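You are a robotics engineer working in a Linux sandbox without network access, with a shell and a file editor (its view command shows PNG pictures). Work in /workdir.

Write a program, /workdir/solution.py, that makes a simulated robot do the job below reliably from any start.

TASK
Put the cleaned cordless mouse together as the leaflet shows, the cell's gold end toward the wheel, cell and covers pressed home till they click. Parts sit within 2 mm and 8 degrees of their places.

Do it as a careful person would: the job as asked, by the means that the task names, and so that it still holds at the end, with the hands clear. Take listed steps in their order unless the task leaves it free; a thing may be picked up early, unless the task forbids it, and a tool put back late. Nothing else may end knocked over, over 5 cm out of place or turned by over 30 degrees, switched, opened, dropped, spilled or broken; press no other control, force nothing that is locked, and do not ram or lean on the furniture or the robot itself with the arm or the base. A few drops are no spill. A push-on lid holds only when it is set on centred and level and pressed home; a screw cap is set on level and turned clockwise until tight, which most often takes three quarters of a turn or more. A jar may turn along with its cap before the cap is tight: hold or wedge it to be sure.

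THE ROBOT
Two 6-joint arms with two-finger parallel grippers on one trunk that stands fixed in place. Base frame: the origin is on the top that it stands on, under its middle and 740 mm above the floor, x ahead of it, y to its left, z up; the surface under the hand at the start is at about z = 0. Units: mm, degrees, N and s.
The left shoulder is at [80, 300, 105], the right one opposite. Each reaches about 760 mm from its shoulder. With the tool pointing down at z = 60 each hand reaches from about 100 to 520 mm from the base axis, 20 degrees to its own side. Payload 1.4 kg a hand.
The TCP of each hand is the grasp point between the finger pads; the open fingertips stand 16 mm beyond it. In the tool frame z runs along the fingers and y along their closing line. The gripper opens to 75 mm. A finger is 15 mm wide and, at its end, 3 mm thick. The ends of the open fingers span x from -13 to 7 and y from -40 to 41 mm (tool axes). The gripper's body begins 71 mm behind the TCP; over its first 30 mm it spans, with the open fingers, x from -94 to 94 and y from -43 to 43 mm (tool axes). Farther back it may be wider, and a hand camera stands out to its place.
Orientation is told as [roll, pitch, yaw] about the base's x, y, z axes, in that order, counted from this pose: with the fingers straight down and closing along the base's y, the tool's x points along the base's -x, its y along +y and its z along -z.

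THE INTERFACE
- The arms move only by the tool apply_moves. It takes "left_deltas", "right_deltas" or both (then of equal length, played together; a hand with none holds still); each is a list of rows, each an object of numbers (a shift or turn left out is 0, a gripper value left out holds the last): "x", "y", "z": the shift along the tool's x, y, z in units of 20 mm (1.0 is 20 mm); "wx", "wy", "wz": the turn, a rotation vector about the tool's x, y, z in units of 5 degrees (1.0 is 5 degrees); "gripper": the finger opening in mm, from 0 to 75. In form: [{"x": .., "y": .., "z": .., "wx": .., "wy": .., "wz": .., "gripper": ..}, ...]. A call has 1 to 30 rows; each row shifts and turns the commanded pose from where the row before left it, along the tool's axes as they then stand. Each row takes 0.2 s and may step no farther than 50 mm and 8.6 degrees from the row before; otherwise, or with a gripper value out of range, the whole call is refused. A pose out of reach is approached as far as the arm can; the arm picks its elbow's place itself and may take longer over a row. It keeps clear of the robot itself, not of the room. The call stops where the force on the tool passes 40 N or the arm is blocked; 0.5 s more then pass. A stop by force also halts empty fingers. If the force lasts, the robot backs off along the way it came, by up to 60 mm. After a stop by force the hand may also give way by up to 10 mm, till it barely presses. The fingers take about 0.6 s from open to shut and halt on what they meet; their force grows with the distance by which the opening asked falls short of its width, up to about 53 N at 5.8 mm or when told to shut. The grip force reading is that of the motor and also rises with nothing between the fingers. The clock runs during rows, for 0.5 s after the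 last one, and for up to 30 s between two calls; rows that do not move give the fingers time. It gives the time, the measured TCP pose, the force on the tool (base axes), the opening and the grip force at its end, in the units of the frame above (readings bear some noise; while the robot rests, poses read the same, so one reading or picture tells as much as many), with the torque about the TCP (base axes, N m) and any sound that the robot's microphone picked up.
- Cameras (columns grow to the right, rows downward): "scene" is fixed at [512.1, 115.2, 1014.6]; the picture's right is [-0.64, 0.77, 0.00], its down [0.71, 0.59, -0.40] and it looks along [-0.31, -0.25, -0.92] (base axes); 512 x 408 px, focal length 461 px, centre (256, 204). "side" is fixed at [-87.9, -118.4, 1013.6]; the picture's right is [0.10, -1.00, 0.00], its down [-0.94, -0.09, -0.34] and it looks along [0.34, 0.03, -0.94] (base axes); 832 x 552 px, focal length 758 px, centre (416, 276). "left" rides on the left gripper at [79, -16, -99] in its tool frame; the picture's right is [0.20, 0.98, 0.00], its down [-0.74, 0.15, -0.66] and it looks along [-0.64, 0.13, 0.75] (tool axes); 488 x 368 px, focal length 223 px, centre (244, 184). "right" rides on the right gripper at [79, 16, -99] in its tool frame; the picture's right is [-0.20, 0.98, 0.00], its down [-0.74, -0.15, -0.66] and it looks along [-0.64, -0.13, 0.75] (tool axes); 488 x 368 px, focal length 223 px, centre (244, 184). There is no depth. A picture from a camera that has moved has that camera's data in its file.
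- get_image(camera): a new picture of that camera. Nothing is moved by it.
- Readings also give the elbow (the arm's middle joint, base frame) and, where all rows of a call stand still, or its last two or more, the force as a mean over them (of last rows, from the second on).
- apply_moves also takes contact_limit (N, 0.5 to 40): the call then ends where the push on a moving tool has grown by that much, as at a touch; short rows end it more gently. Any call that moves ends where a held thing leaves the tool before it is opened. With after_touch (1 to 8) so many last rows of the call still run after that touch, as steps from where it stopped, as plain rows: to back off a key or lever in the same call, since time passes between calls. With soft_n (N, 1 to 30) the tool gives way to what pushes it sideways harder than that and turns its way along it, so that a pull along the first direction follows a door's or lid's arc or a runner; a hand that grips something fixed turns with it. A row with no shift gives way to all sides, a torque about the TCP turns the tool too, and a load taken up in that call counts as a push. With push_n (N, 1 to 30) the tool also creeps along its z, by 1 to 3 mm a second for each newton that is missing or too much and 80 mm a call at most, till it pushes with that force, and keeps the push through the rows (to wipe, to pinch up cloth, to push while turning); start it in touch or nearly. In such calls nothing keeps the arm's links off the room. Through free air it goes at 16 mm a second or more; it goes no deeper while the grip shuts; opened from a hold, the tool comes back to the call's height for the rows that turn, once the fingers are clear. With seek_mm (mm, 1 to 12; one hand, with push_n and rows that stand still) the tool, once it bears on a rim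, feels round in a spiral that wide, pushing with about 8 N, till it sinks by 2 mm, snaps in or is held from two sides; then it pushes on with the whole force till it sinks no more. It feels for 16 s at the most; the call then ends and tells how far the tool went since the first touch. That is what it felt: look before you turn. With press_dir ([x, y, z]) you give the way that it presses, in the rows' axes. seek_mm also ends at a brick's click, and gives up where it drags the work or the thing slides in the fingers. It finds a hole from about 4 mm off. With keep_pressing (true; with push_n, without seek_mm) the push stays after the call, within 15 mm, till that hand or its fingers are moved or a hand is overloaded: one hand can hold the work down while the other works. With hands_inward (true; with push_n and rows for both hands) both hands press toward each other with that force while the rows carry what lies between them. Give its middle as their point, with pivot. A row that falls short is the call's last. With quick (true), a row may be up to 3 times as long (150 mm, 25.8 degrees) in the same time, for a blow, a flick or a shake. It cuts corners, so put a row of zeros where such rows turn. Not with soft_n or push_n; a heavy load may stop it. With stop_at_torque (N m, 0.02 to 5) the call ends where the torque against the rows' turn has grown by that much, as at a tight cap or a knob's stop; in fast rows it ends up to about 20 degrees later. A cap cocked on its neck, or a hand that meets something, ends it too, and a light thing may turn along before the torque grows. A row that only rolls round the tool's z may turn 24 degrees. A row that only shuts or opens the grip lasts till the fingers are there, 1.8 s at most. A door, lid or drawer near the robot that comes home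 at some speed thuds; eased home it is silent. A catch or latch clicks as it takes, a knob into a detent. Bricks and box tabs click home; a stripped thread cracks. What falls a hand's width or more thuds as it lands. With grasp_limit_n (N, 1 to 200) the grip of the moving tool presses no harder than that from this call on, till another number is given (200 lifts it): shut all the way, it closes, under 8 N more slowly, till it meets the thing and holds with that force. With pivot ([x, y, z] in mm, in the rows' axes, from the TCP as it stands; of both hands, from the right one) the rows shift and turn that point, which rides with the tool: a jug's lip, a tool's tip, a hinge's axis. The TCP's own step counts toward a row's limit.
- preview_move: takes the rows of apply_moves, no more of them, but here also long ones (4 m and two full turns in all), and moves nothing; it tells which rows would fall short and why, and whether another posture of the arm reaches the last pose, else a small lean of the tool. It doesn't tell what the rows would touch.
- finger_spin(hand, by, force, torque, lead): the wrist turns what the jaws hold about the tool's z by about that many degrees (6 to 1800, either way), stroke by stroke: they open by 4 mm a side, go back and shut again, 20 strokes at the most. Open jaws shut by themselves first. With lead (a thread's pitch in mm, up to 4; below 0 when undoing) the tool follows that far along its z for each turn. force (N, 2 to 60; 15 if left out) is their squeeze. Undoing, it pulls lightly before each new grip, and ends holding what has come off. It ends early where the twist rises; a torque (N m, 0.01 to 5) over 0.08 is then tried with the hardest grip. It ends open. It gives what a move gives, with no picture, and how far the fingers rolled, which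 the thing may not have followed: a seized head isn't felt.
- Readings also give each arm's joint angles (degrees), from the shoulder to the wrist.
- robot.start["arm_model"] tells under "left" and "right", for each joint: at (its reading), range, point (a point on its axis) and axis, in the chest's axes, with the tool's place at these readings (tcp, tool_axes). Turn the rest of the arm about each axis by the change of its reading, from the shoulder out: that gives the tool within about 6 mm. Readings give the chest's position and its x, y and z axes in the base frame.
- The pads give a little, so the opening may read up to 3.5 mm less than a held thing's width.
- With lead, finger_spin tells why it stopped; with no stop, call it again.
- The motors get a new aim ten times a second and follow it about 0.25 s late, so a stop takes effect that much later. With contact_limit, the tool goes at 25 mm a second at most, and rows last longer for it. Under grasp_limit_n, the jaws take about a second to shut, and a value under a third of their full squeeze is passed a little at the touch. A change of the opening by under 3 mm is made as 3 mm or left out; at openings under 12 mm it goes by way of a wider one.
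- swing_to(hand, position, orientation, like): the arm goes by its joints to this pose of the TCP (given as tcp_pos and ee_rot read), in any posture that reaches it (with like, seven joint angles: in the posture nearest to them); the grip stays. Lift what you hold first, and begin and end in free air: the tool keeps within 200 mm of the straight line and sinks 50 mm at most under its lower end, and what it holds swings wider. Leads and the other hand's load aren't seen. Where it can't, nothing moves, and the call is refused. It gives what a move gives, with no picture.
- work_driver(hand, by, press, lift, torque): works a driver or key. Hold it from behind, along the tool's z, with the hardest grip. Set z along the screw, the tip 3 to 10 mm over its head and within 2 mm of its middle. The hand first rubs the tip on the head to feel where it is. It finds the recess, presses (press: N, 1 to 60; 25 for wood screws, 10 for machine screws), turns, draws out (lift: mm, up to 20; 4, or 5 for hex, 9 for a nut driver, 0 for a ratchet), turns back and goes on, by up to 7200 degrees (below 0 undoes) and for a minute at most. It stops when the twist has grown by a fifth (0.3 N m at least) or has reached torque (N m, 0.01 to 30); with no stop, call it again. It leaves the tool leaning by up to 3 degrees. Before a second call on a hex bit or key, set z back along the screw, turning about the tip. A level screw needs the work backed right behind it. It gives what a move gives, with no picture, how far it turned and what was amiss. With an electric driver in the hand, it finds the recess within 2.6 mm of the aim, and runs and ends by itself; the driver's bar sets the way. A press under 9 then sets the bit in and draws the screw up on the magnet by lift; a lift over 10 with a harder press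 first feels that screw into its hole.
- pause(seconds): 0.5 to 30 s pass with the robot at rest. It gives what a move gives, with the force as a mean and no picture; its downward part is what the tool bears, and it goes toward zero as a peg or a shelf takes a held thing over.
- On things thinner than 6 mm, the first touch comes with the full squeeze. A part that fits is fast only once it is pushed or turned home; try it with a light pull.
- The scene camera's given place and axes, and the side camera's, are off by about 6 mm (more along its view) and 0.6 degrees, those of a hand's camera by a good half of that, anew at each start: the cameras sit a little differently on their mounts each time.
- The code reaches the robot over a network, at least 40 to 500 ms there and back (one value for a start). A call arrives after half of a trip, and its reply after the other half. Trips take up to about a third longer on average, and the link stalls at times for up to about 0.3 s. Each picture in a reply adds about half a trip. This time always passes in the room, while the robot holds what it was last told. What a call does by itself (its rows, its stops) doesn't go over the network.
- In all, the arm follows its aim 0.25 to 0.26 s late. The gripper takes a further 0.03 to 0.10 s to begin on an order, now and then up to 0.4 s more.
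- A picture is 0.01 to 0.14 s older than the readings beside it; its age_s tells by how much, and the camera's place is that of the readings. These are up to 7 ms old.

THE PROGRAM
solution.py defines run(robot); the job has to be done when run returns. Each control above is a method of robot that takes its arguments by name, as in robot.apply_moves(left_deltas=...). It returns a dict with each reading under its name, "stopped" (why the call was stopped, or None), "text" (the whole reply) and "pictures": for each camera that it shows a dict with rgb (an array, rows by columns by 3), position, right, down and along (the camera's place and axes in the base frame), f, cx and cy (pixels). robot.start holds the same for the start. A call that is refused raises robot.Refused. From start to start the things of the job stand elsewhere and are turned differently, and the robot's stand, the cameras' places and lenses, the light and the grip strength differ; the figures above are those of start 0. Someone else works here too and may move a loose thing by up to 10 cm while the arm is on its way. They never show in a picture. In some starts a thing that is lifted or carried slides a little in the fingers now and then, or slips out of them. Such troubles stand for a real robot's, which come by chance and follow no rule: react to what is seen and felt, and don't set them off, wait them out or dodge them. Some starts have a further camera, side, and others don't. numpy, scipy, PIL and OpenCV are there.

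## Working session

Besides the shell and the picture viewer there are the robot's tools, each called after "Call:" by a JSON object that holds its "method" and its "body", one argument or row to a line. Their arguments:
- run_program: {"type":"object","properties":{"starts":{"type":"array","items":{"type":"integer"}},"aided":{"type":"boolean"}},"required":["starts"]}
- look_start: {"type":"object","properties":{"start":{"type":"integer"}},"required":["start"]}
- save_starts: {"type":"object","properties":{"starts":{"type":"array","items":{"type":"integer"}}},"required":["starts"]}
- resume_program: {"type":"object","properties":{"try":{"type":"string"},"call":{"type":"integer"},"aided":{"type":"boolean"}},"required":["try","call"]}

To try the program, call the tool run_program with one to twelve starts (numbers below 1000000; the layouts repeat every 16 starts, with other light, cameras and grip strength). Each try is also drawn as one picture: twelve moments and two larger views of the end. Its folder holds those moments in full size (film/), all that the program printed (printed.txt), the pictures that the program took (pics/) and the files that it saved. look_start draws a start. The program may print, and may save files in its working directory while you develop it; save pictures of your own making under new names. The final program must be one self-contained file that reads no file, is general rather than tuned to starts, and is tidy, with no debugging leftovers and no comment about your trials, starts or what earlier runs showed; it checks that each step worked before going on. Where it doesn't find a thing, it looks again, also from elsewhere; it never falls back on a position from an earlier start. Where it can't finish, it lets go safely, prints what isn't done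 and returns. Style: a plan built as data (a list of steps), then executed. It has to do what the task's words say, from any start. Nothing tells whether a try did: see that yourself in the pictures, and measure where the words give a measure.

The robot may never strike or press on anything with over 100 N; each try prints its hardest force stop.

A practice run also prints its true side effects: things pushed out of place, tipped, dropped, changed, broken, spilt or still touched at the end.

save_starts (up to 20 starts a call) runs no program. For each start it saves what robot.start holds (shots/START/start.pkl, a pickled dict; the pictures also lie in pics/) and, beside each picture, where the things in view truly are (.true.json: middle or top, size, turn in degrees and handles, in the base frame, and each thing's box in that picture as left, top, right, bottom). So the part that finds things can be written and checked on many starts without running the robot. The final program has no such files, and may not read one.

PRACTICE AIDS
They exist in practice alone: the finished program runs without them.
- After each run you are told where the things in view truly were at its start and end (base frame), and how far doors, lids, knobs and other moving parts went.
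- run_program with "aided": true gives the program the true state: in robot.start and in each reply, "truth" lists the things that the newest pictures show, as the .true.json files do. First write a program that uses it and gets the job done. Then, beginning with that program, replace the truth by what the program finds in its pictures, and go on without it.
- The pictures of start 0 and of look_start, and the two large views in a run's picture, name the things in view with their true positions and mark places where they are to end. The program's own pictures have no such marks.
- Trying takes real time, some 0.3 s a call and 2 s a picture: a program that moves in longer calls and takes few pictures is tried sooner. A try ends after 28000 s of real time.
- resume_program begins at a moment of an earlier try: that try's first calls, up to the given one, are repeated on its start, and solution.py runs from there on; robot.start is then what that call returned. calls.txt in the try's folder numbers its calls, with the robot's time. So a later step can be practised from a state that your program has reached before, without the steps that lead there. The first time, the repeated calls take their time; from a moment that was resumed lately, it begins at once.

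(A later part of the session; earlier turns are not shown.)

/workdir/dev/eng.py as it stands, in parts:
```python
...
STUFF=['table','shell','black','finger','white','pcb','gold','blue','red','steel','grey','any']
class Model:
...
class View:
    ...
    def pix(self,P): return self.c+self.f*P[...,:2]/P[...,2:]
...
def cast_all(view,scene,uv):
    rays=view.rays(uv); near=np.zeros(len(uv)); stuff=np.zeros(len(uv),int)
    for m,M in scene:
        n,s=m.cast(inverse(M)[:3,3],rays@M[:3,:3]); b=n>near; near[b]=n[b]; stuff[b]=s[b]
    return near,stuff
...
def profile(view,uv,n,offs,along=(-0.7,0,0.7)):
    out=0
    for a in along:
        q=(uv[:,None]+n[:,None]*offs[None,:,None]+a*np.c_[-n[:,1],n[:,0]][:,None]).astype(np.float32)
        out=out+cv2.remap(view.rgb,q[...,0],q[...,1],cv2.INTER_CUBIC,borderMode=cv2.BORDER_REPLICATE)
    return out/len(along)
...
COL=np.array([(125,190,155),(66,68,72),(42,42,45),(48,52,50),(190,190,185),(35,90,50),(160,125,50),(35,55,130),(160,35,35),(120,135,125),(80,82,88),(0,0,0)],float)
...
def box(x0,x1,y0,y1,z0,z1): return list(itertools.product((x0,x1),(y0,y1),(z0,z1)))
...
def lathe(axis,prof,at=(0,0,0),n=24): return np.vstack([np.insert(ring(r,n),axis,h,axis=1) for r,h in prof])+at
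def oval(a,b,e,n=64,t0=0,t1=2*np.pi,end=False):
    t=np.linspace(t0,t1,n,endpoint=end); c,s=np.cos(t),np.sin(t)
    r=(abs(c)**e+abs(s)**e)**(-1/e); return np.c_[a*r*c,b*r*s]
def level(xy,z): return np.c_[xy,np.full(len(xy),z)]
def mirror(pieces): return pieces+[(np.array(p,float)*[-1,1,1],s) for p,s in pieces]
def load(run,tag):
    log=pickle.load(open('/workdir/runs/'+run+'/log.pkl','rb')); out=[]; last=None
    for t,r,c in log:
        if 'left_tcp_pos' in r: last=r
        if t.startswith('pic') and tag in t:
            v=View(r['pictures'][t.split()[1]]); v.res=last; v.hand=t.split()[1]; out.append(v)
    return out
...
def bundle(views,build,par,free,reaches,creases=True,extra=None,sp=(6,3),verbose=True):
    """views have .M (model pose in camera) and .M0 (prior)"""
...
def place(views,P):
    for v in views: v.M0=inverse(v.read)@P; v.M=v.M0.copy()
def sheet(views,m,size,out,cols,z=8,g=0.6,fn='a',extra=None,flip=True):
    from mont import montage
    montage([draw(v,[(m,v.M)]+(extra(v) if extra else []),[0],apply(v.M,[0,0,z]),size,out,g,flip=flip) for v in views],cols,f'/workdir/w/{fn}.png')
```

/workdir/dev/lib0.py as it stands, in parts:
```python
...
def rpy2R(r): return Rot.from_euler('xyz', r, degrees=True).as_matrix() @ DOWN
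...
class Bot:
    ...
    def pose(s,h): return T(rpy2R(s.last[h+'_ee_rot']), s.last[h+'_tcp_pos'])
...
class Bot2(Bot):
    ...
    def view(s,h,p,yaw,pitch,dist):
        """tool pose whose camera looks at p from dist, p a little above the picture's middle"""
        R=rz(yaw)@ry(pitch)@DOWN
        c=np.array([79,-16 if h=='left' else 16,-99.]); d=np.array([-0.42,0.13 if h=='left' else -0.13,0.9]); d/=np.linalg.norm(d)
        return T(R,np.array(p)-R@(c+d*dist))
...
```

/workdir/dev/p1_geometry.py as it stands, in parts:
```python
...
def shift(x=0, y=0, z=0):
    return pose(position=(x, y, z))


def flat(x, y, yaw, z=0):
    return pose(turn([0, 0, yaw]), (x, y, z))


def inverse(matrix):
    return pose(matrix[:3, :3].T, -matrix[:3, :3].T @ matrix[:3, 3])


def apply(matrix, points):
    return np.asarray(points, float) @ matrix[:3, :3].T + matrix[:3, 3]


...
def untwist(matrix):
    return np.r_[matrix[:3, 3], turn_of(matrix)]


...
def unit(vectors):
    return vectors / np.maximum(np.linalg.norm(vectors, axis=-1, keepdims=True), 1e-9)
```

View /workdir/w/a.png

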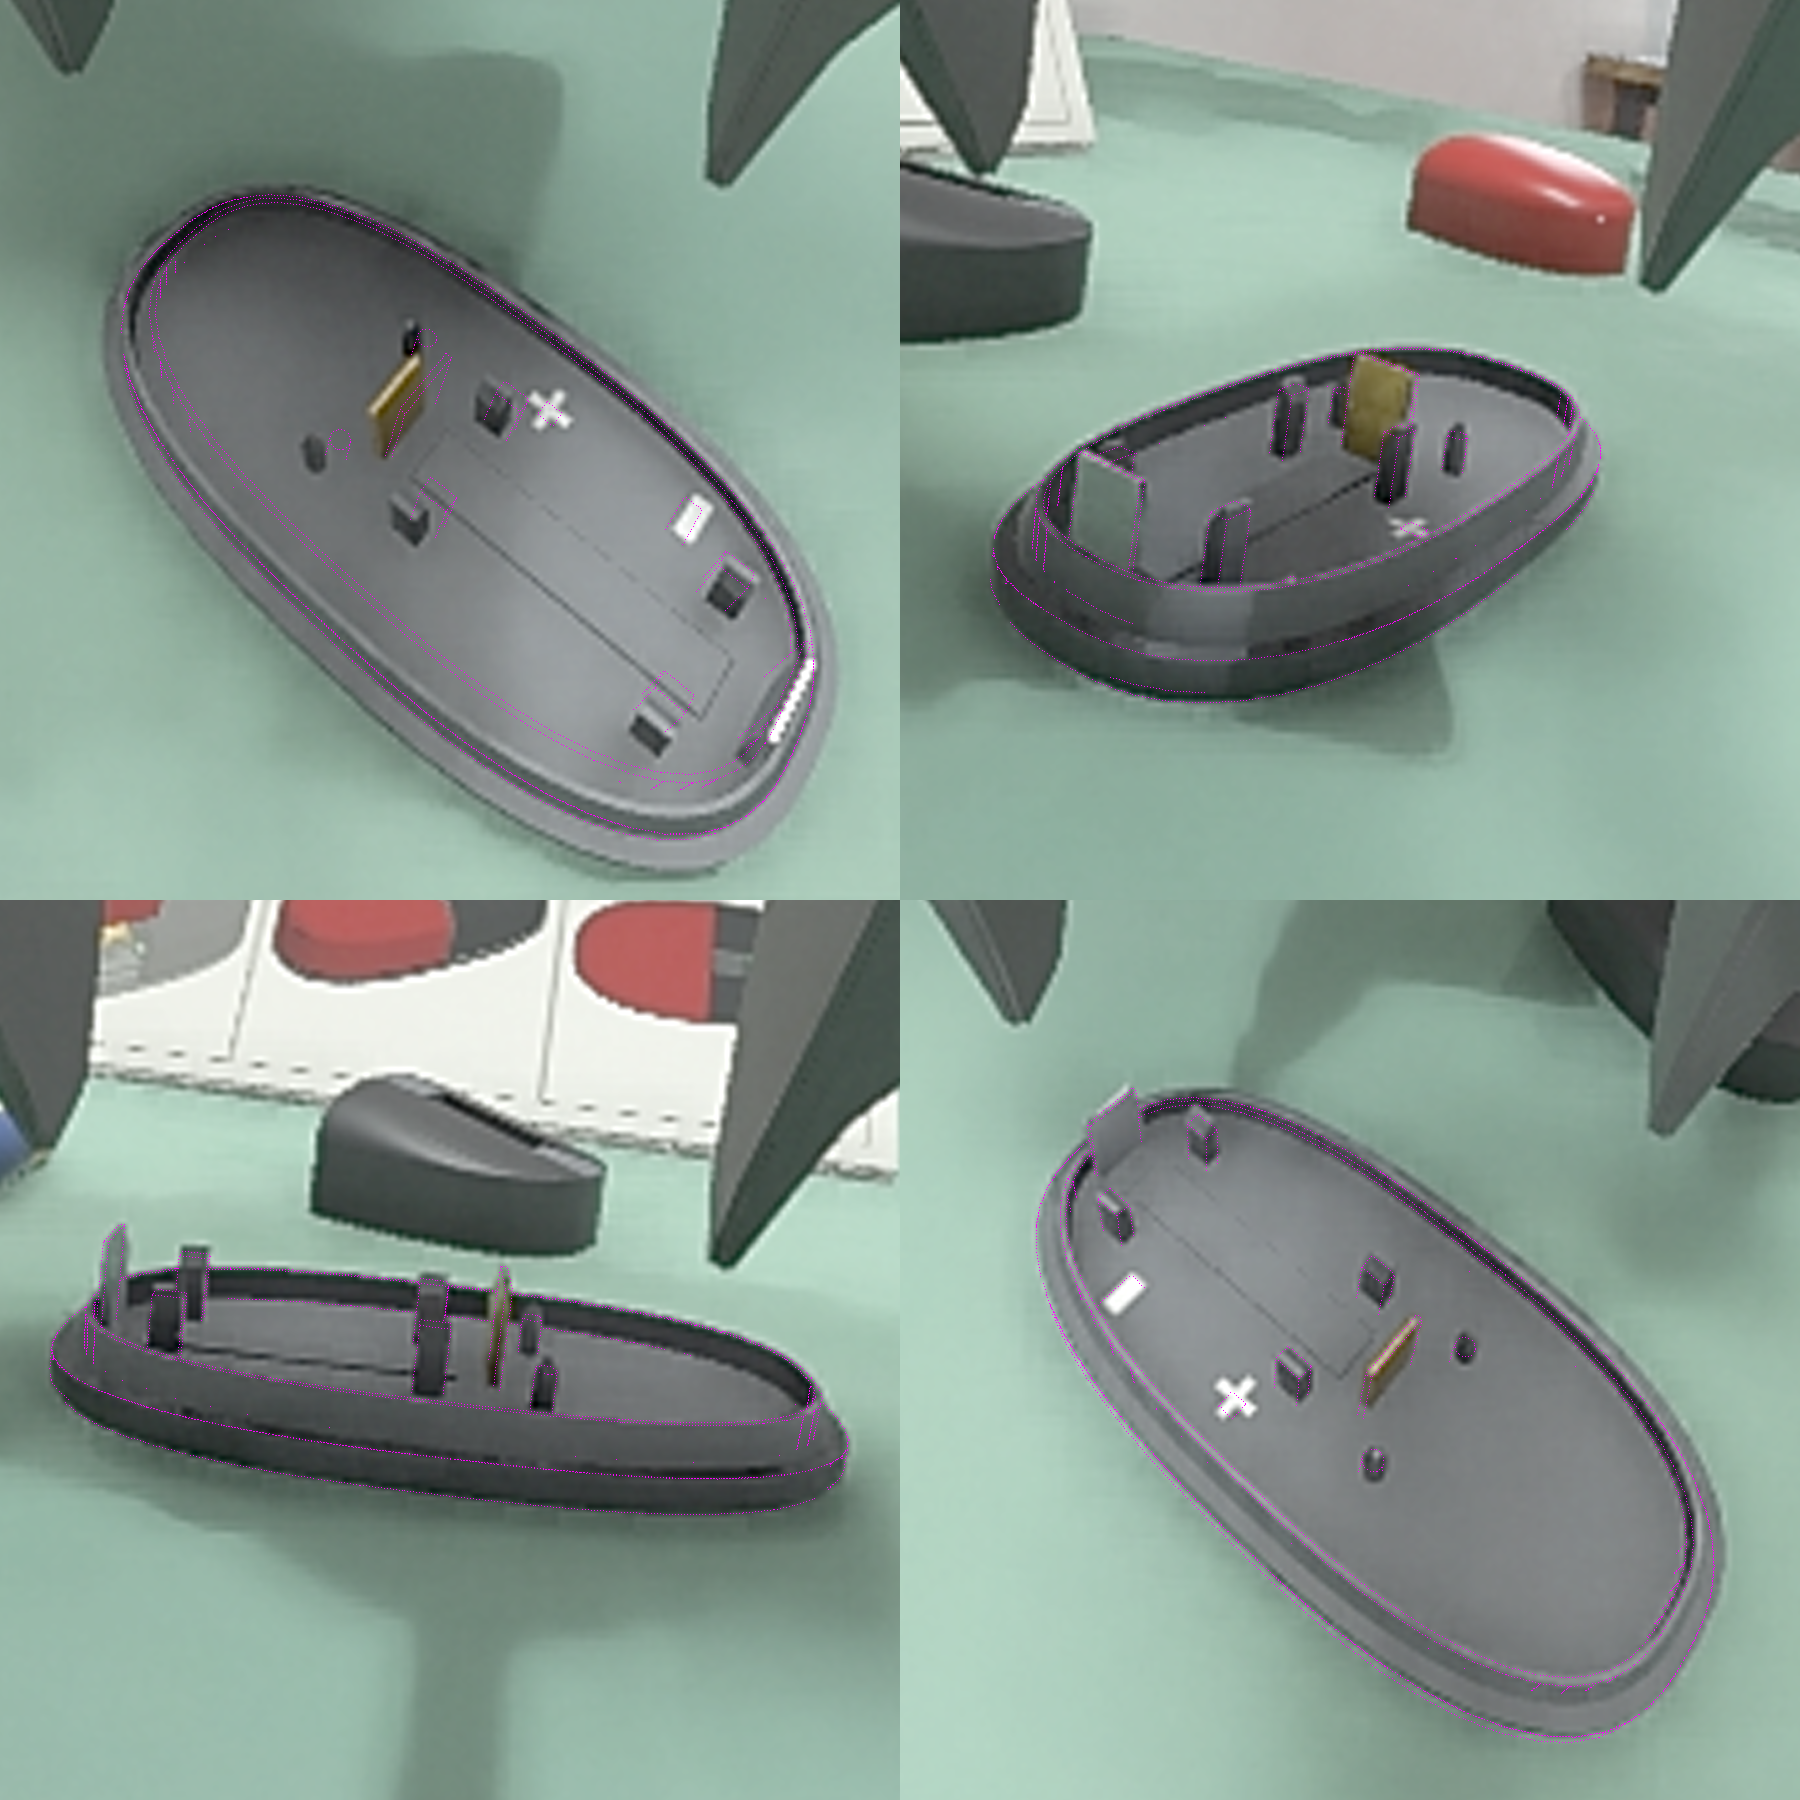

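```bash
cd /workdir/dev; export OMP_NUM_THREADS=1 OPENBLAS_NUM_THREADS=1; cat >> eng.py <<'EOF'
def table_colour(rgb):
    px=rgb[::3,::3].reshape(-1,3)+4
    u=np.log(px[:,0]/px[:,1]); v=np.log(px[:,2]/px[:,1])
    ok=(u<-0.17)&(u>-0.8)&(v<0.1)&(v>-0.5)&(px[:,1]>60)
    px=px[ok]; lo,hi=np.percentile(px[:,1],[50,90])
    return np.median(px[(px[:,1]>=lo)&(px[:,1]<=hi)],axis=0)
def tone(view,c):
    if not hasattr(view,'table'): view.table=table_colour(view.rgb)
    l=np.log((np.maximum(c,0)+4)/view.table)
    return np.stack([l.mean(-1),l[...,0]-l[...,1],l[...,2]-l[...,1]],-1)
TONE={'table':((-.2,.02,0),(.35,.07,.06)),'shell':((-.9,.36,.22),(.5,.13,.11)),'black':((-1.4,.35,.2),(.5,.16,.14)),'finger':((-1.2,.3,.15),(.4,.13,.1)),
'white':((0,.36,.14),(.4,.13,.1)),'pcb':((-.8,-.2,-.2),(.45,.3,.2)),'gold':((-.5,.6,-.7),(.55,.2,.45)),'blue':((-.8,-.1,.85),(.45,.3,.35)),
'red':((-.8,1.6,.15),(.45,.55,.2)),'steel':((-.4,.25,.12),(.7,.18,.12)),'grey':((-.8,.38,.25),(.5,.12,.1)),'any':((0,0,0),(9,9,9))}
MU=np.array([TONE[s][0] for s in STUFF]); SD=np.array([TONE[s][1] for s in STUFF])
def measure(view,S,reach):
    pad=8; offs=np.arange(-reach*4-pad,reach*4+pad+1)/4; pr=profile(view,S['uv'],S['n'],offs); tn=tone(view,pr)
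    g=(pr[:,pad+2:-pad+2]-pr[:,pad-2:-pad-2]); offs=offs[pad:-pad]; N=len(offs)
    fit=1
    for st,starts in((S['a'],(0,3)),(S['b'],(2*pad,2*pad-3))):
        d2=(((tn-MU[st][:,None])/SD[st][:,None])**2).sum(2); like=1/(1+(d2/9)**2)
        fit=fit*np.maximum(*[like[:,s:s+N] for s in starts])
    e=COL[S['b']]-COL[S['a']]; same=(S['a']==S['b'])|(np.linalg.norm(e,axis=1)<40)
    mag=np.linalg.norm(g,axis=2); r=np.where(same[:,None],mag,np.where((g*unit(e)[:,None]).sum(2)>-0.1*mag,mag,0))
    pk=np.zeros_like(r); pk[:,1:-1]=np.where((r[:,1:-1]>=r[:,:-2])&(r[:,1:-1]>r[:,2:]),r[:,1:-1],0)
    sc=np.sqrt(pk)*fit*np.exp(-0.5*(offs/(reach*0.8))**2); k=np.clip(sc.argmax(1),1,len(offs)-2); I=np.arange(len(k))
    l,c,rr=mag[I,k-1],mag[I,k],mag[I,k+1]; d=offs[k]+0.25*np.clip(0.5*(l-rr)/np.minimum(l-2*c+rr,-1e-6),-1,1)
    w=np.clip((pk[I,k]-5)/25,0,1)*np.where(same,0.5,1)*fit[I,k]
    return d,w
def slide(v,m,R=22,extra=None):
    """coarse 2D shift by colour likelihood"""
    c=v.pix(apply(v.M,m.points)); lo=np.maximum(c.min(0).astype(int)-5,0); hi=np.minimum(c.max(0).astype(int)+5,[487,367])
    uv=np.stack(np.meshgrid(np.arange(lo[0],hi[0]),np.arange(lo[1],hi[1])),-1); _,st=cast_all(v,[(m,v.M)],uv.reshape(-1,2).astype(float)); st=st.reshape(uv.shape[:2])
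    tn=cv2.copyMakeBorder(tone(v,v.rgb).astype(np.float32),R,R,R,R,cv2.BORDER_REPLICATE)[lo[1]:hi[1]+2*R,lo[0]:hi[0]+2*R]; tot=0
    for s in np.unique(st):
        like=1/(1+((((tn-MU[s])/SD[s])**2).sum(2)/9)**2)
        tot=tot+cv2.matchTemplate(like.astype(np.float32),(st==s).astype(np.float32),cv2.TM_CCORR)
    j,i=np.unravel_index(tot.argmax(),tot.shape); v.M=shift((i-R)*v.M[2,3]/v.f,(j-R)*v.M[2,3]/v.f)@v.M
EOF
cat > fit_all.py <<'EOF'
from eng import *
import sys
def G(p): return type('P',(),p)
shell_p=dict(a=27,b=54,e=2.6,ch=1.1,z0=1.8,zf=5,lo=3.3,lh=3.8,li=4.7,lz=10,px=10,py=12,pr=1.5,pz=9,pz2=11,pr2=0.6,
 gy0=6,gy1=6.9,gx=5,gz=19.2,sy0=-48.4,sy1=-47.6,sx=5,sz=19.2,cx0=7.6,cx1=10,c1=-3,c2=-38,cw=2,cz=14.6,plx=15,ply=-8,pll=3,plw=0.8,mx=15,my=-30.4,ml=3,mw=1.4)
def shell(p):
    g=G(p); O=lambda d:oval(g.a-d,g.b-d,g.e)
    P=[(np.vstack([level(O(g.ch),0),level(O(0),g.z0),level(O(0),g.zf)]),'shell')]
    lo,hi,inn=O(g.lo),O(g.lh),O(g.li)
    for i in range(64):
        k=[i-1,i]
        P.append((np.vstack([level(lo[k],4.9),level(hi[k],g.lz),level(inn[k],4.9),level(inn[k],g.lz)]),'shell'))
    P+=mirror([(lathe(2,[(g.pr,1),(g.pr,g.pz),(g.pr2,g.pz2)],(g.px,g.py,0),12),'shell')]+[(box(g.cx0,g.cx1,y-g.cw,y+g.cw,g.zf,g.cz),'shell') for y in(g.c1,g.c2)])
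    z=g.zf
    P+=[(box(-g.gx,g.gx,g.gy0,g.gy1,z,g.gz),'gold'),(box(-g.sx,g.sx,g.sy0,g.sy1,z,g.sz),'steel'),
      (box(g.plx-g.pll,g.plx+g.pll,g.ply-g.plw,g.ply+g.plw,z,z+.1),'white'),(box(g.plx-g.plw,g.plx+g.plw,g.ply-g.pll,g.ply+g.pll,z,z+.1),'white'),
      (box(g.mx-g.ml,g.mx+g.ml,g.my-g.mw,g.my+g.mw,z,z+.1),'white')]
    return P
board_p=dict(w=15,y0=-15,y1=15,t=1.6,rx=10,ry=-10,R=4.3,r=2.1,cx=4,cy0=-13.5,cy1=-8.5,cz=3,fx0=4.6,fx1=7.6,fy0=0,fy1=11,fz=11.5,fz1=13.5,fz2=16,n0=2,n1=4,fx2=6,sx0=9.5,sx1=14.5,sy0=1,sy1=13,sz=7.5,bx=12,by=10)
def board(p):
    g=G(p); c=(g.fy0+g.fy1)/2
    horn=lambda s,e:box(g.fx0,g.fx1,c+s*g.n0,e,g.fz,g.fz1)+list(itertools.product((g.fx2,g.fx1),(c+s*g.n1,e),(g.fz2,)))
    return [(box(-g.w,g.w,g.y0,g.y1,0,g.t),'pcb'),(box(-g.cx,g.cx,g.cy0,g.cy1,g.t,g.cz),'black')]+mirror([
     (lathe(2,[(g.R,g.t),(g.R,g.t+.05)],(g.rx,g.ry,0)),'white'),(lathe(2,[(g.r,g.t),(g.r,g.t+.1)],(g.rx,g.ry,0)),'pcb'),
     (box(g.fx0,g.fx1,g.fy0,g.fy1,g.t,g.fz),'white'),(horn(-1,g.fy0),'white'),(horn(1,g.fy1),'white'),
     (box(g.sx0,g.sx1,g.sy0,g.sy1,g.t,g.sz),'black'),(box(g.bx-1.2,g.bx+1.2,g.by-.8,g.by+.8,g.sz,g.sz+.7),'red')])
wheel_p=dict(R=12,w=3.5,R2=11.3,w2=2.8,h=8.5,ar=1.5,al=8.5)
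def wheel(p):
    g=G(p); at=(0,0,12)
    return [(lathe(0,[(g.R2,-g.w),(g.R,-g.w2),(g.R,g.w2),(g.R2,g.w)],at,36),'black'),(lathe(0,[(g.h,-g.w-.1),(g.h,g.w+.1)],at),'white'),(lathe(0,[(g.ar,-g.al),(g.ar,g.al)],at,16),'white')]
cell_p=dict(R=7.1,y0=-25,y1=10.5,y2=24,y3=25.2,nr=2.5,sr=5.5)
def cell(p):
    g=G(p); at=(0,0,7.1)
    return [(lathe(1,[(g.R,g.y0),(g.R,g.y1)],at,32),'blue'),(lathe(1,[(g.R,g.y1),(g.R,g.y2)],at,32),'gold'),(lathe(1,[(g.nr,g.y2),(g.nr,g.y3)],at,16),'steel'),(lathe(1,[(g.sr,g.y0-.1),(g.sr,g.y0)],at),'steel')]
def dome(g,sign,nt=25):
    o=oval(g.a,g.b,g.e,nt,0,np.pi,True); pts=[level(o,0)]
    for s in (1,.97,.92,.85,.75,.62,.47,.3,.15):
        xy=o*s; pts.append(level(xy,g.wall+g.wy*xy[:,1]/54+(g.H-g.wall+g.hy*xy[:,1]/54)*(1-s**g.m)**g.k))
    pts.append([[0,0,g.H]]); P=np.vstack(pts); P[:,1]=sign*(P[:,1]*(1-g.g/g.b)+g.g-27); return P
palm_p=dict(a=27,b=54,e=2.6,wall=14,wy=0,H=29,hy=0,m=2.2,k=0.8,g=0.1)
def palm(p): return [(dome(G(p),-1),'red')]
button_p=dict(palm_p)
def button(p): return [(dome(G(p),1),'black')]
JOBS={'shell':(shell,shell_p,lambda:[(load('008_start20','shell')+load('005_start4','mouse bottom'),flat(232,-50,178))],('a','b'),125),
'board':(board,board_p,lambda:[(load('007_start58','board'),flat(354,133,162))],('w','y0'),48),
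'wheel':(wheel,wheel_p,lambda:[(load('007_start58','wheel'),flat(301,23,137)),(load('005_start4','wheel'),flat(191,83,69))],('R',),36),
'cell':(cell,cell_p,lambda:[(load('008_start20','cell')+load('005_start4','cell'),flat(321,42,-95))],('y0',),62),
'palm':(palm,palm_p,lambda:[(load('007_start58','palm'),flat(245,-75,-160)),(load('005_start4','palm'),flat(280,-232,-111))],('a','b'),80),
'button':(button,button_p,lambda:[(load('008_start20','button')+load('005_start4','button'),flat(332,-63,149))],('a','b'),80)}
if __name__=='__main__':
  for name in sys.argv[1:]:
    build,par,ld,fixed,size=JOBS[name]; V=[]
    for vs,P in ld(): place(vs,P); V+=vs
    m=Model(build(par))
    for v in V: slide(v,m)
    fr={k:1.0 for k in par if k not in fixed}
    p=bundle(V,build,par,fr,[(5,0),(4,0),(3,0),(3,1),(3,1),(2.5,1),(2.5,1),(2,1),(1.5,1),(1.5,1)],sp=(4,1.5))
    print(np.round(np.std([untwist(inverse(v.M0)@v.M) for v in V],axis=0),1))
    sheet(V[:12],Model(build(p)),size,480,4,fn=name,z=12)
    pickle.dump((p,[v.M for v in V]),open(name+'3.pkl','wb'))
EOF
(python3 fit_all.py shell > s.txt &) ; python3 fit_all.py board wheel cell palm button; sleep 20; cat s.txt
```

```text
median |r| [0.13, 0.11, 0.1, 0.09, 0.08, 0.14, 0.15, 0.09, 0.09, 0.14, 0.12, 0.12]
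y1=14.91(0.04), t=1.43(0.03), rx=10.06(0.02), ry=-10.08(0.03), R=4.28(0.01), r=2.17(0.02), cx=3.95(0.04), cy0=-13.97(0.05), cy1=-9.19(0.05), cz=3.62(0.07), fx0=4.63(0.02), fx1=7.89(0.02), fy0=-1.50(0.05), fy1=9.47(0.05), fz=11.87(0.07), fz1=13.73(0.07), fz2=15.92(0.06), n0=1.95(0.03), n1=3.97(0.06), fx2=6.01(0.05), sx0=9.35(0.04), sx1=14.47(0.03), sy0=1.07(0.05), sy1=12.89(0.05), sz=7.22(0.05), bx=11.94(0.06), by=9.63(0.06)
[3.9 5.7 1.9 0.3 0.4 0.4]
median |r| [0.13, 0.16, 0.17, 0.11, 0.05, 0.09, 0.08, 0.09, 0.09, 0.14, 0.11, 0.16, 0.09, 0.09, 0.09, 0.08, 0.06, 0.12]
w=3.46(0.02), R2=10.83(0.04), w2=2.03(0.04), h=8.52(0.04), ar=1.50(0.03), al=8.49(0.04)
[4.8 4.3 2.5 0.1 0.6 0.6]
median |r| [0.07, 0.12, 0.13, 0.13, 0.12, 0.11, 0.08, 0.08, 0.1, 0.14, 0.11, 0.08, 0.04, 0.11, 0.07, 0.11, 0.06, 0.11]
R=6.81(0.04), y1=9.25(0.20), y2=23.96(0.29), y3=25.80(0.33), nr=2.35(0.14), sr=5.12(0.04)
[1.5 1.8 1.7 0.6 0.1 0.6]
median |r| [0.11, 0.1, 0.07, 0.09, 0.1, 0.1, 0.09, 0.09, 0.06, 0.1, 0.16, 0.1, 0.11, 0.12, 0.06, 0.1, 0.14]
e=2.59(0.01), wall=15.12(0.44), wy=0.21(0.36), H=28.74(0.15), hy=0.11(0.65), m=2.61(0.12), k=0.45(0.02), g=0.56(0.11)
[5.1 2.9 6.  1.1 0.5 1.3]
median |r| [0.09, 0.07, 0.09, 0.09, 0.11, 0.13, 0.06, 0.1, 0.09, 0.1, 0.09, 0.09, 0.1, 0.17, 0.12, 0.17]
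e=2.60(0.01), wall=17.33(0.26), wy=-1.15(0.25), H=28.74(0.14), hy=-2.19(0.79), m=2.85(0.13), k=0.61(0.03), g=-0.03(0.09)
[2.8 5.5 4.3 0.7 0.8 0.9]
median |r| [0.12, 0.16, 0.1, 0.14, 0.09, 0.1, 0.12, 0.11, 0.11, 0.07, 0.08, 0.13, 0.07, 0.14, 0.08, 0.11, 0.07, 0.1, 0.08, 0.11, 0.15, 0.14]
e=2.61(0.00), ch=0.94(0.06), z0=1.47(0.05), zf=4.93(0.03), lo=2.49(0.01), lh=4.64(0.01), li=4.63(0.01), lz=9.86(0.03), px=9.95(0.06), py=12.04(0.06), pr=1.45(0.06), pz=9.52(0.40), pz2=12.18(0.18), pr2=0.47(0.08), gy0=6.00(0.05), gy1=6.97(0.05), gx=4.55(0.07), gz=18.88(0.07), sy0=-48.28(0.04), sy1=-47.53(0.03), sx=4.49(0.04), sz=18.85(0.06), cx0=7.56(0.03), cx1=10.04(0.02), c1=-2.96(0.04), c2=-38.01(0.03), cw=2.02(0.02), cz=15.33(0.06), plx=14.99(0.03), ply=-8.14(0.03), pll=3.09(0.04), plw=0.71(0.02), mx=14.85(0.04), my=-30.37(0.03), ml=2.86(0.03), mw=1.36(0.02)
[1.7 7.2 3.  0.6 1.9 0.9]
```

View /workdir/w/board.png

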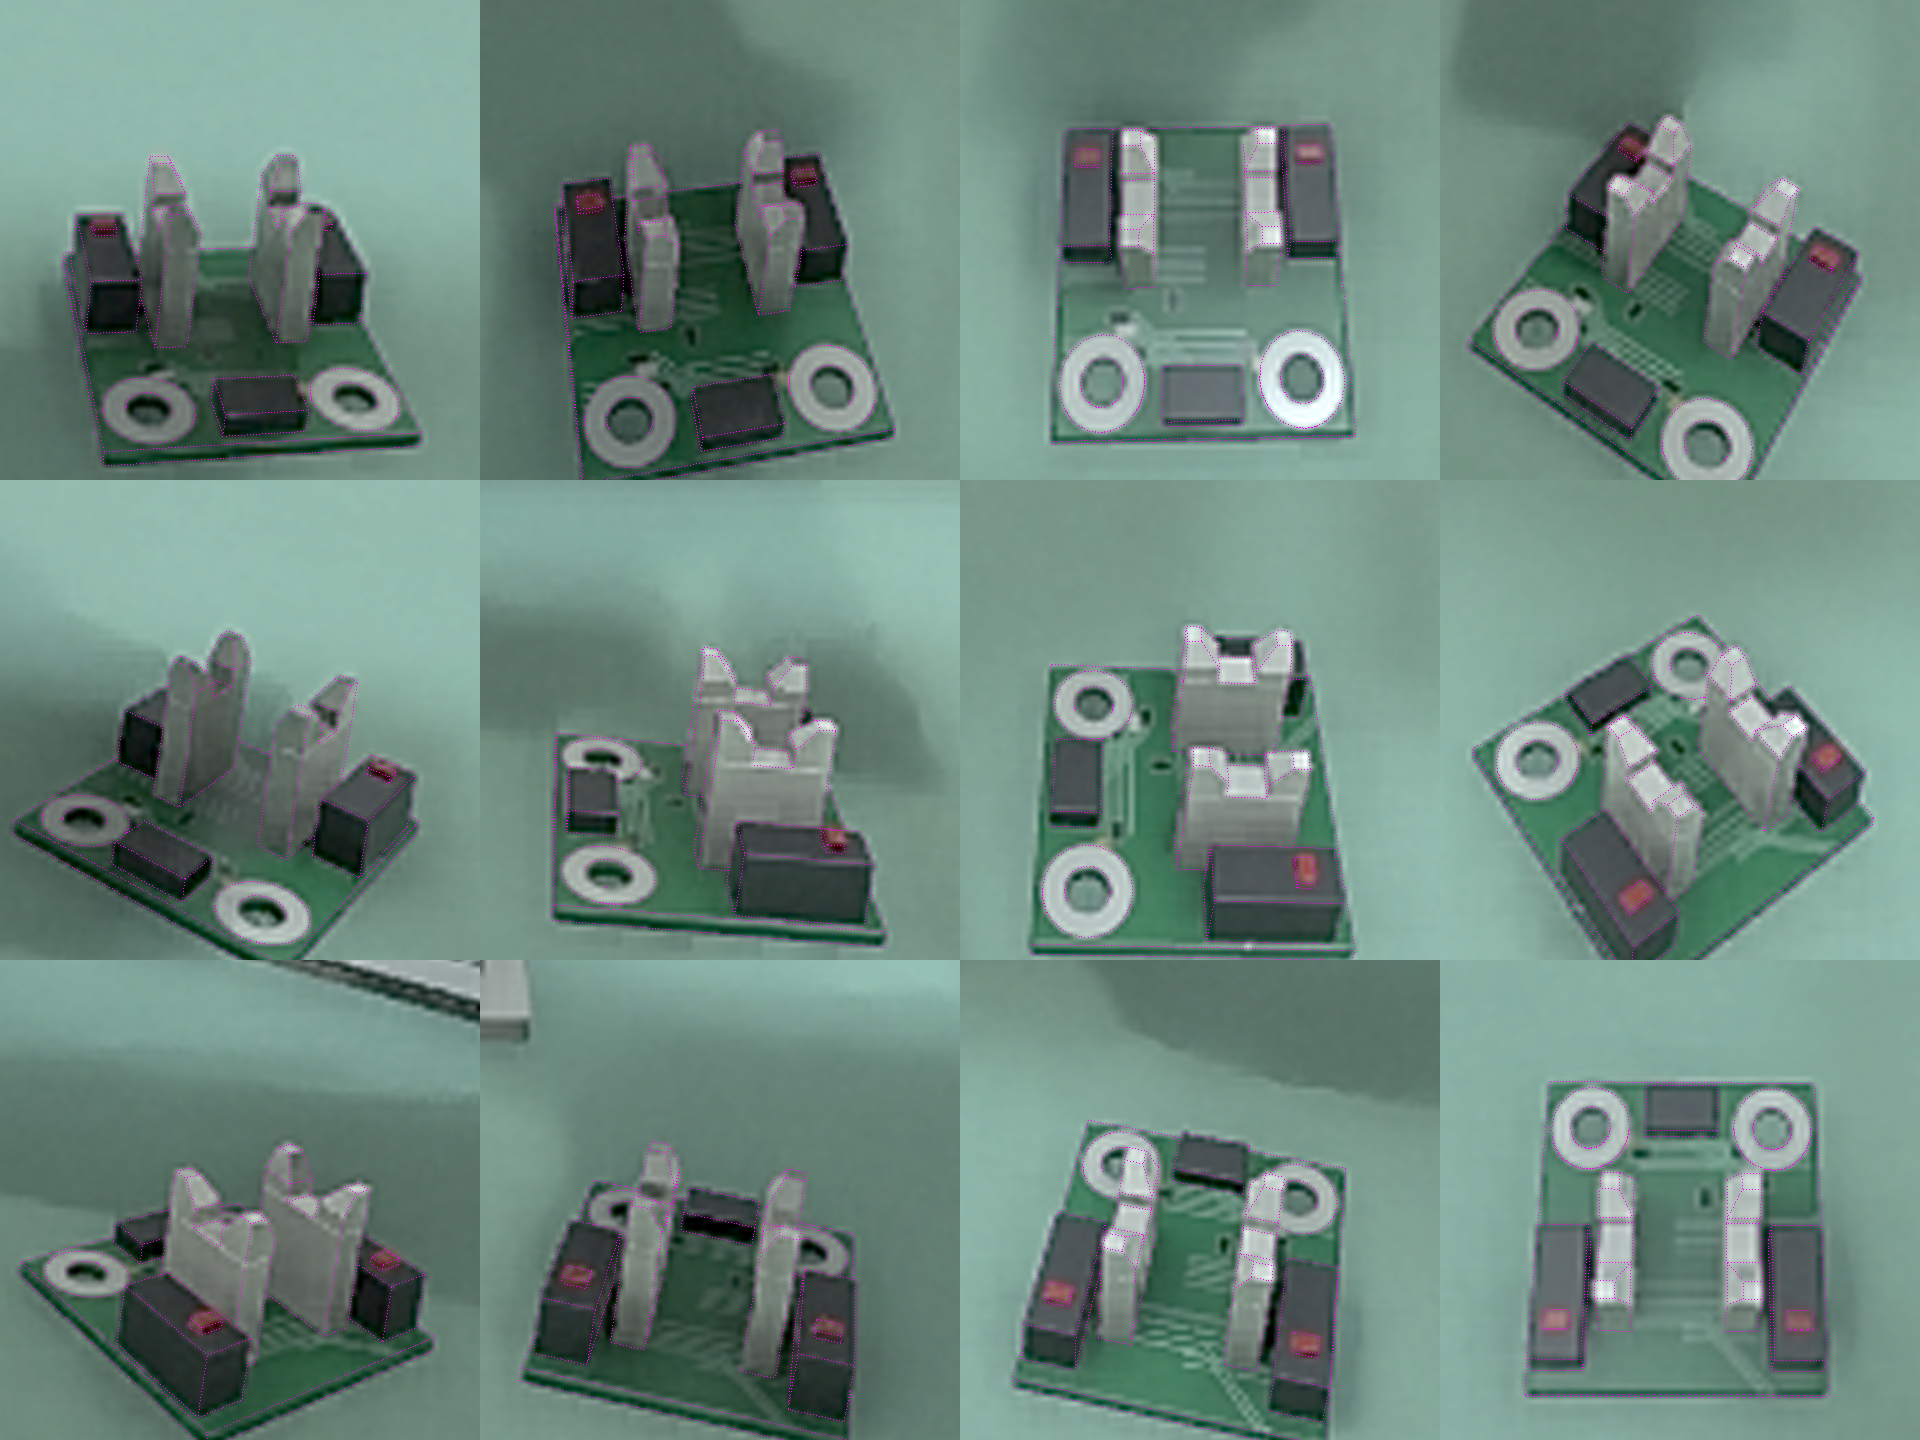

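View /workdir/w/button.png

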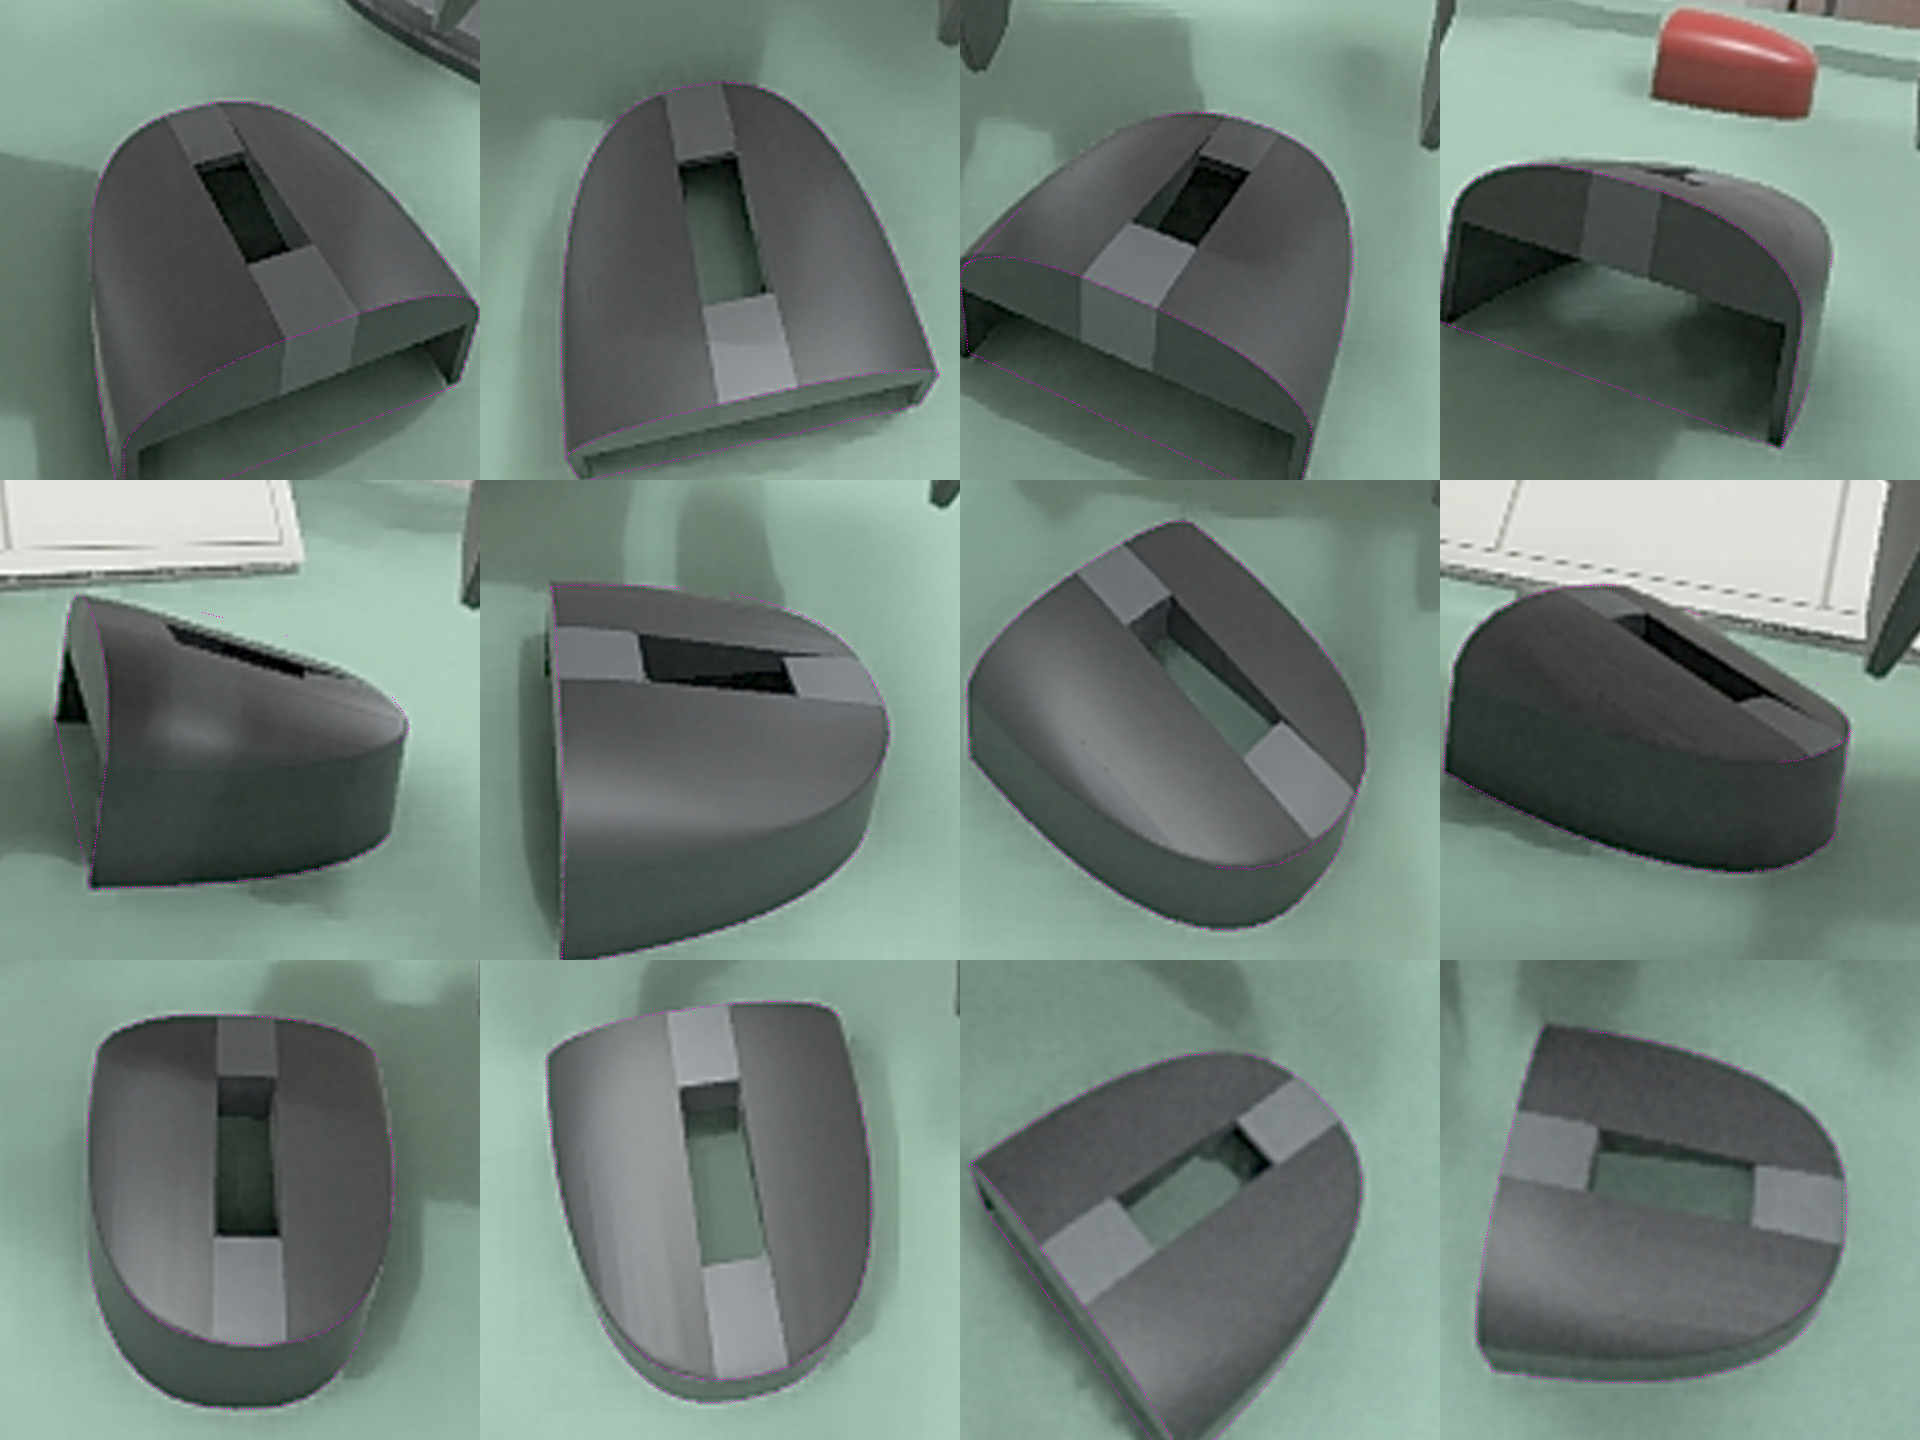

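```bash
cd /workdir/dev; export OMP_NUM_THREADS=1 OPENBLAS_NUM_THREADS=1; cat > fit_b.py <<'EOF'
from fit_all import *
def walls(g,stuff):
    o=oval(27,54,2.6,25,0,np.pi,True); i=oval(27-g.t,54-g.t,2.6,25,0,np.pi,True)
    return [(np.vstack([level(e[k:k+2],z) for e in(o,i) for z in(0,g.wall)]),stuff) for k in range(24)]
def half(y): return 27*np.maximum(1-(y/54)**2.6,0)**(1/2.6)
def fin(P,sign,gap): 
    out=[]
    for p,s in P:
        p=np.array(p,float); p[:,1]=sign*(p[:,1]*(1-gap/54)+gap-27); out.append((p,s))
    return out
palm_p=dict(t=2,wall=17,H=29,m=2.6,k=0.5,my=2.6,ky=0.5,g=0.2)
def palm(p):
    g=G(p); o=oval(27,54,2.6,25,0,np.pi,True); pts=[]
    for s in (1,.985,.95,.89,.8,.68,.52,.3):
        xy=o*s; f=(xy[:,1]/54/s)**2
        pts.append(level(xy,g.wall+(g.H-g.wall)*((1-f)*(1-s**g.m)**g.k+f*(1-s**g.my)**g.ky)))
    pts.append([[0,0,g.H]])
    return fin(walls(g,'red')+[(np.vstack(pts),'red')],-1,g.g)
button_p=dict(t=2,wall=17,H=29,m=2.6,k=0.5,h1=0.5,q=0.0,g=0.1,sx=5,s0=13,s1=39)
def button(p):
    g=G(p)
    def top(x,y): 
        t=y/54; return [x,y,g.wall+((g.H-g.wall)*(1-t)+g.h1*t+4*g.q*t*(1-t))*max(1-(abs(x)/max(half(y),1e-3))**g.m,0)**g.k]
    ys=54*np.sin(np.linspace(0,1.44,13)); side=[]
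    for y in ys:
        w=half(y); side+=[[g.sx,y,g.wall]]+[top(g.sx+(w-g.sx)*s,y) for s in(0,.3,.55,.72,.85,.94,.985,1)]
    strip=lambda ys:[q for y in ys for x in(-g.sx,g.sx) for q in(top(x,y),[x,y,g.wall])]
    return fin(walls(g,'black')+mirror([(side,'black')])+[(strip((0,g.s0)),'grey'),(strip((g.s1,53.6)),'grey')],1,g.g)
JOBS['palm']=(palm,palm_p,JOBS['palm'][2],('wall',),80); JOBS['button']=(button,button_p,JOBS['button'][2],(),80)
cp=dict(cell_p,R=7,y1=9.5); JOBS['cell']=(cell,cp,JOBS['cell'][2],('y0','y2'),62)
if __name__=='__main__':
  for name in sys.argv[1:]:
    build,par,ld,fixed,size=JOBS[name]; V=[]
    for vs,P in ld(): place(vs,P); V+=vs
    for v,M in zip(V,pickle.load(open(name+'3.pkl','rb'))[1]): v.M=M
    fr={k:1.0 for k in par if k not in fixed}
    p=bundle(V,build,par,fr,[(3,0),(3,1),(2.5,1),(2.5,1),(2,1),(1.5,1),(1.5,1)],sp=(4,1.5))
    sheet(V[:8],Model(build(p)),size,400,4,fn=name,z=10)
    pickle.dump((p,[v.M for v in V]),open(name+'4.pkl','wb'))
EOF
(python3 fit_b.py button > s.txt &) ; python3 fit_b.py cell palm; sleep 5; cat s.txt; python3 -c "
import cv2,numpy as np
cv2.imwrite('../w/a.png',np.vstack([cv2.imread(f'../w/{n}.png') for n in ('palm','button')]+[cv2.imread('../w/cell.png')[:400]]))"
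python3 - <<'EOF'
from eng import *
import os
from lib0 import rpy2R
for s in (0,1,2,3,4):
    d=pickle.load(open(f'../shots/{s}/start.pkl','rb'))
    for h in('left','right'):
        M=inverse(pose(rpy2R(d[h+'_ee_rot']),d[h+'_tcp_pos']))@View(d['pictures'][h]).read
        print(h,np.round(untwist(M),2))
EOF
```

```text
median |r| [0.06, 0.11, 0.12, 0.15, 0.12, 0.11, 0.06, 0.12, 0.11, 0.12, 0.11, 0.08, 0.03, 0.12, 0.07, 0.1, 0.07, 0.12]
R=6.89(0.02), y1=9.27(0.03), y3=25.87(0.14), nr=2.39(0.13), sr=5.15(0.03)
median |r| [0.1, 0.12, 0.08, 0.09, 0.09, 0.09, 0.09, 0.09, 0.05, 0.07, 0.09, 0.07, 0.11, 0.13, 0.07, 0.09, 0.15]
t=2.01(1.00), H=29.07(0.11), m=2.74(0.13), k=0.55(0.02), my=3.31(0.61), ky=0.58(0.05), g=0.21(0.07)
median |r| [0.08, 0.07, 0.1, 0.13, 0.11, 0.13, 0.1, 0.14, 0.13, 0.11, 0.09, 0.09, 0.09, 0.08, 0.1, 0.19]
t=1.98(0.15), wall=16.63(0.08), H=29.43(0.10), m=2.44(0.12), k=0.48(0.02), h1=-0.03(0.12), q=0.55(0.09), g=0.18(0.07), sx=5.27(0.01), s0=12.98(0.07), s1=39.49(0.13)
left [  79.33  -16.49 -100.37  -34.52  -27.99   74.62]
right [ 80.19  16.84 -99.77 -29.64 -36.21  96.82]
left [  78.81  -16.59 -100.07  -34.37  -28.02   74.7 ]
right [ 77.99  16.57 -99.84 -29.52 -36.35  96.87]
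left [  78.71  -16.35 -100.12  -34.35  -27.88   74.69]
right [ 78.06  16.6  -99.37 -29.61 -36.13  96.81]
left [ 79.04 -16.93 -99.99 -34.38 -28.07  74.65]
right [ 78.31  15.77 -99.52 -29.52 -36.26  96.82]
left [  78.78  -15.92 -100.17  -34.42  -27.9    74.81]
right [ 78.66  16.85 -99.61 -29.52 -36.21  96.92]
```

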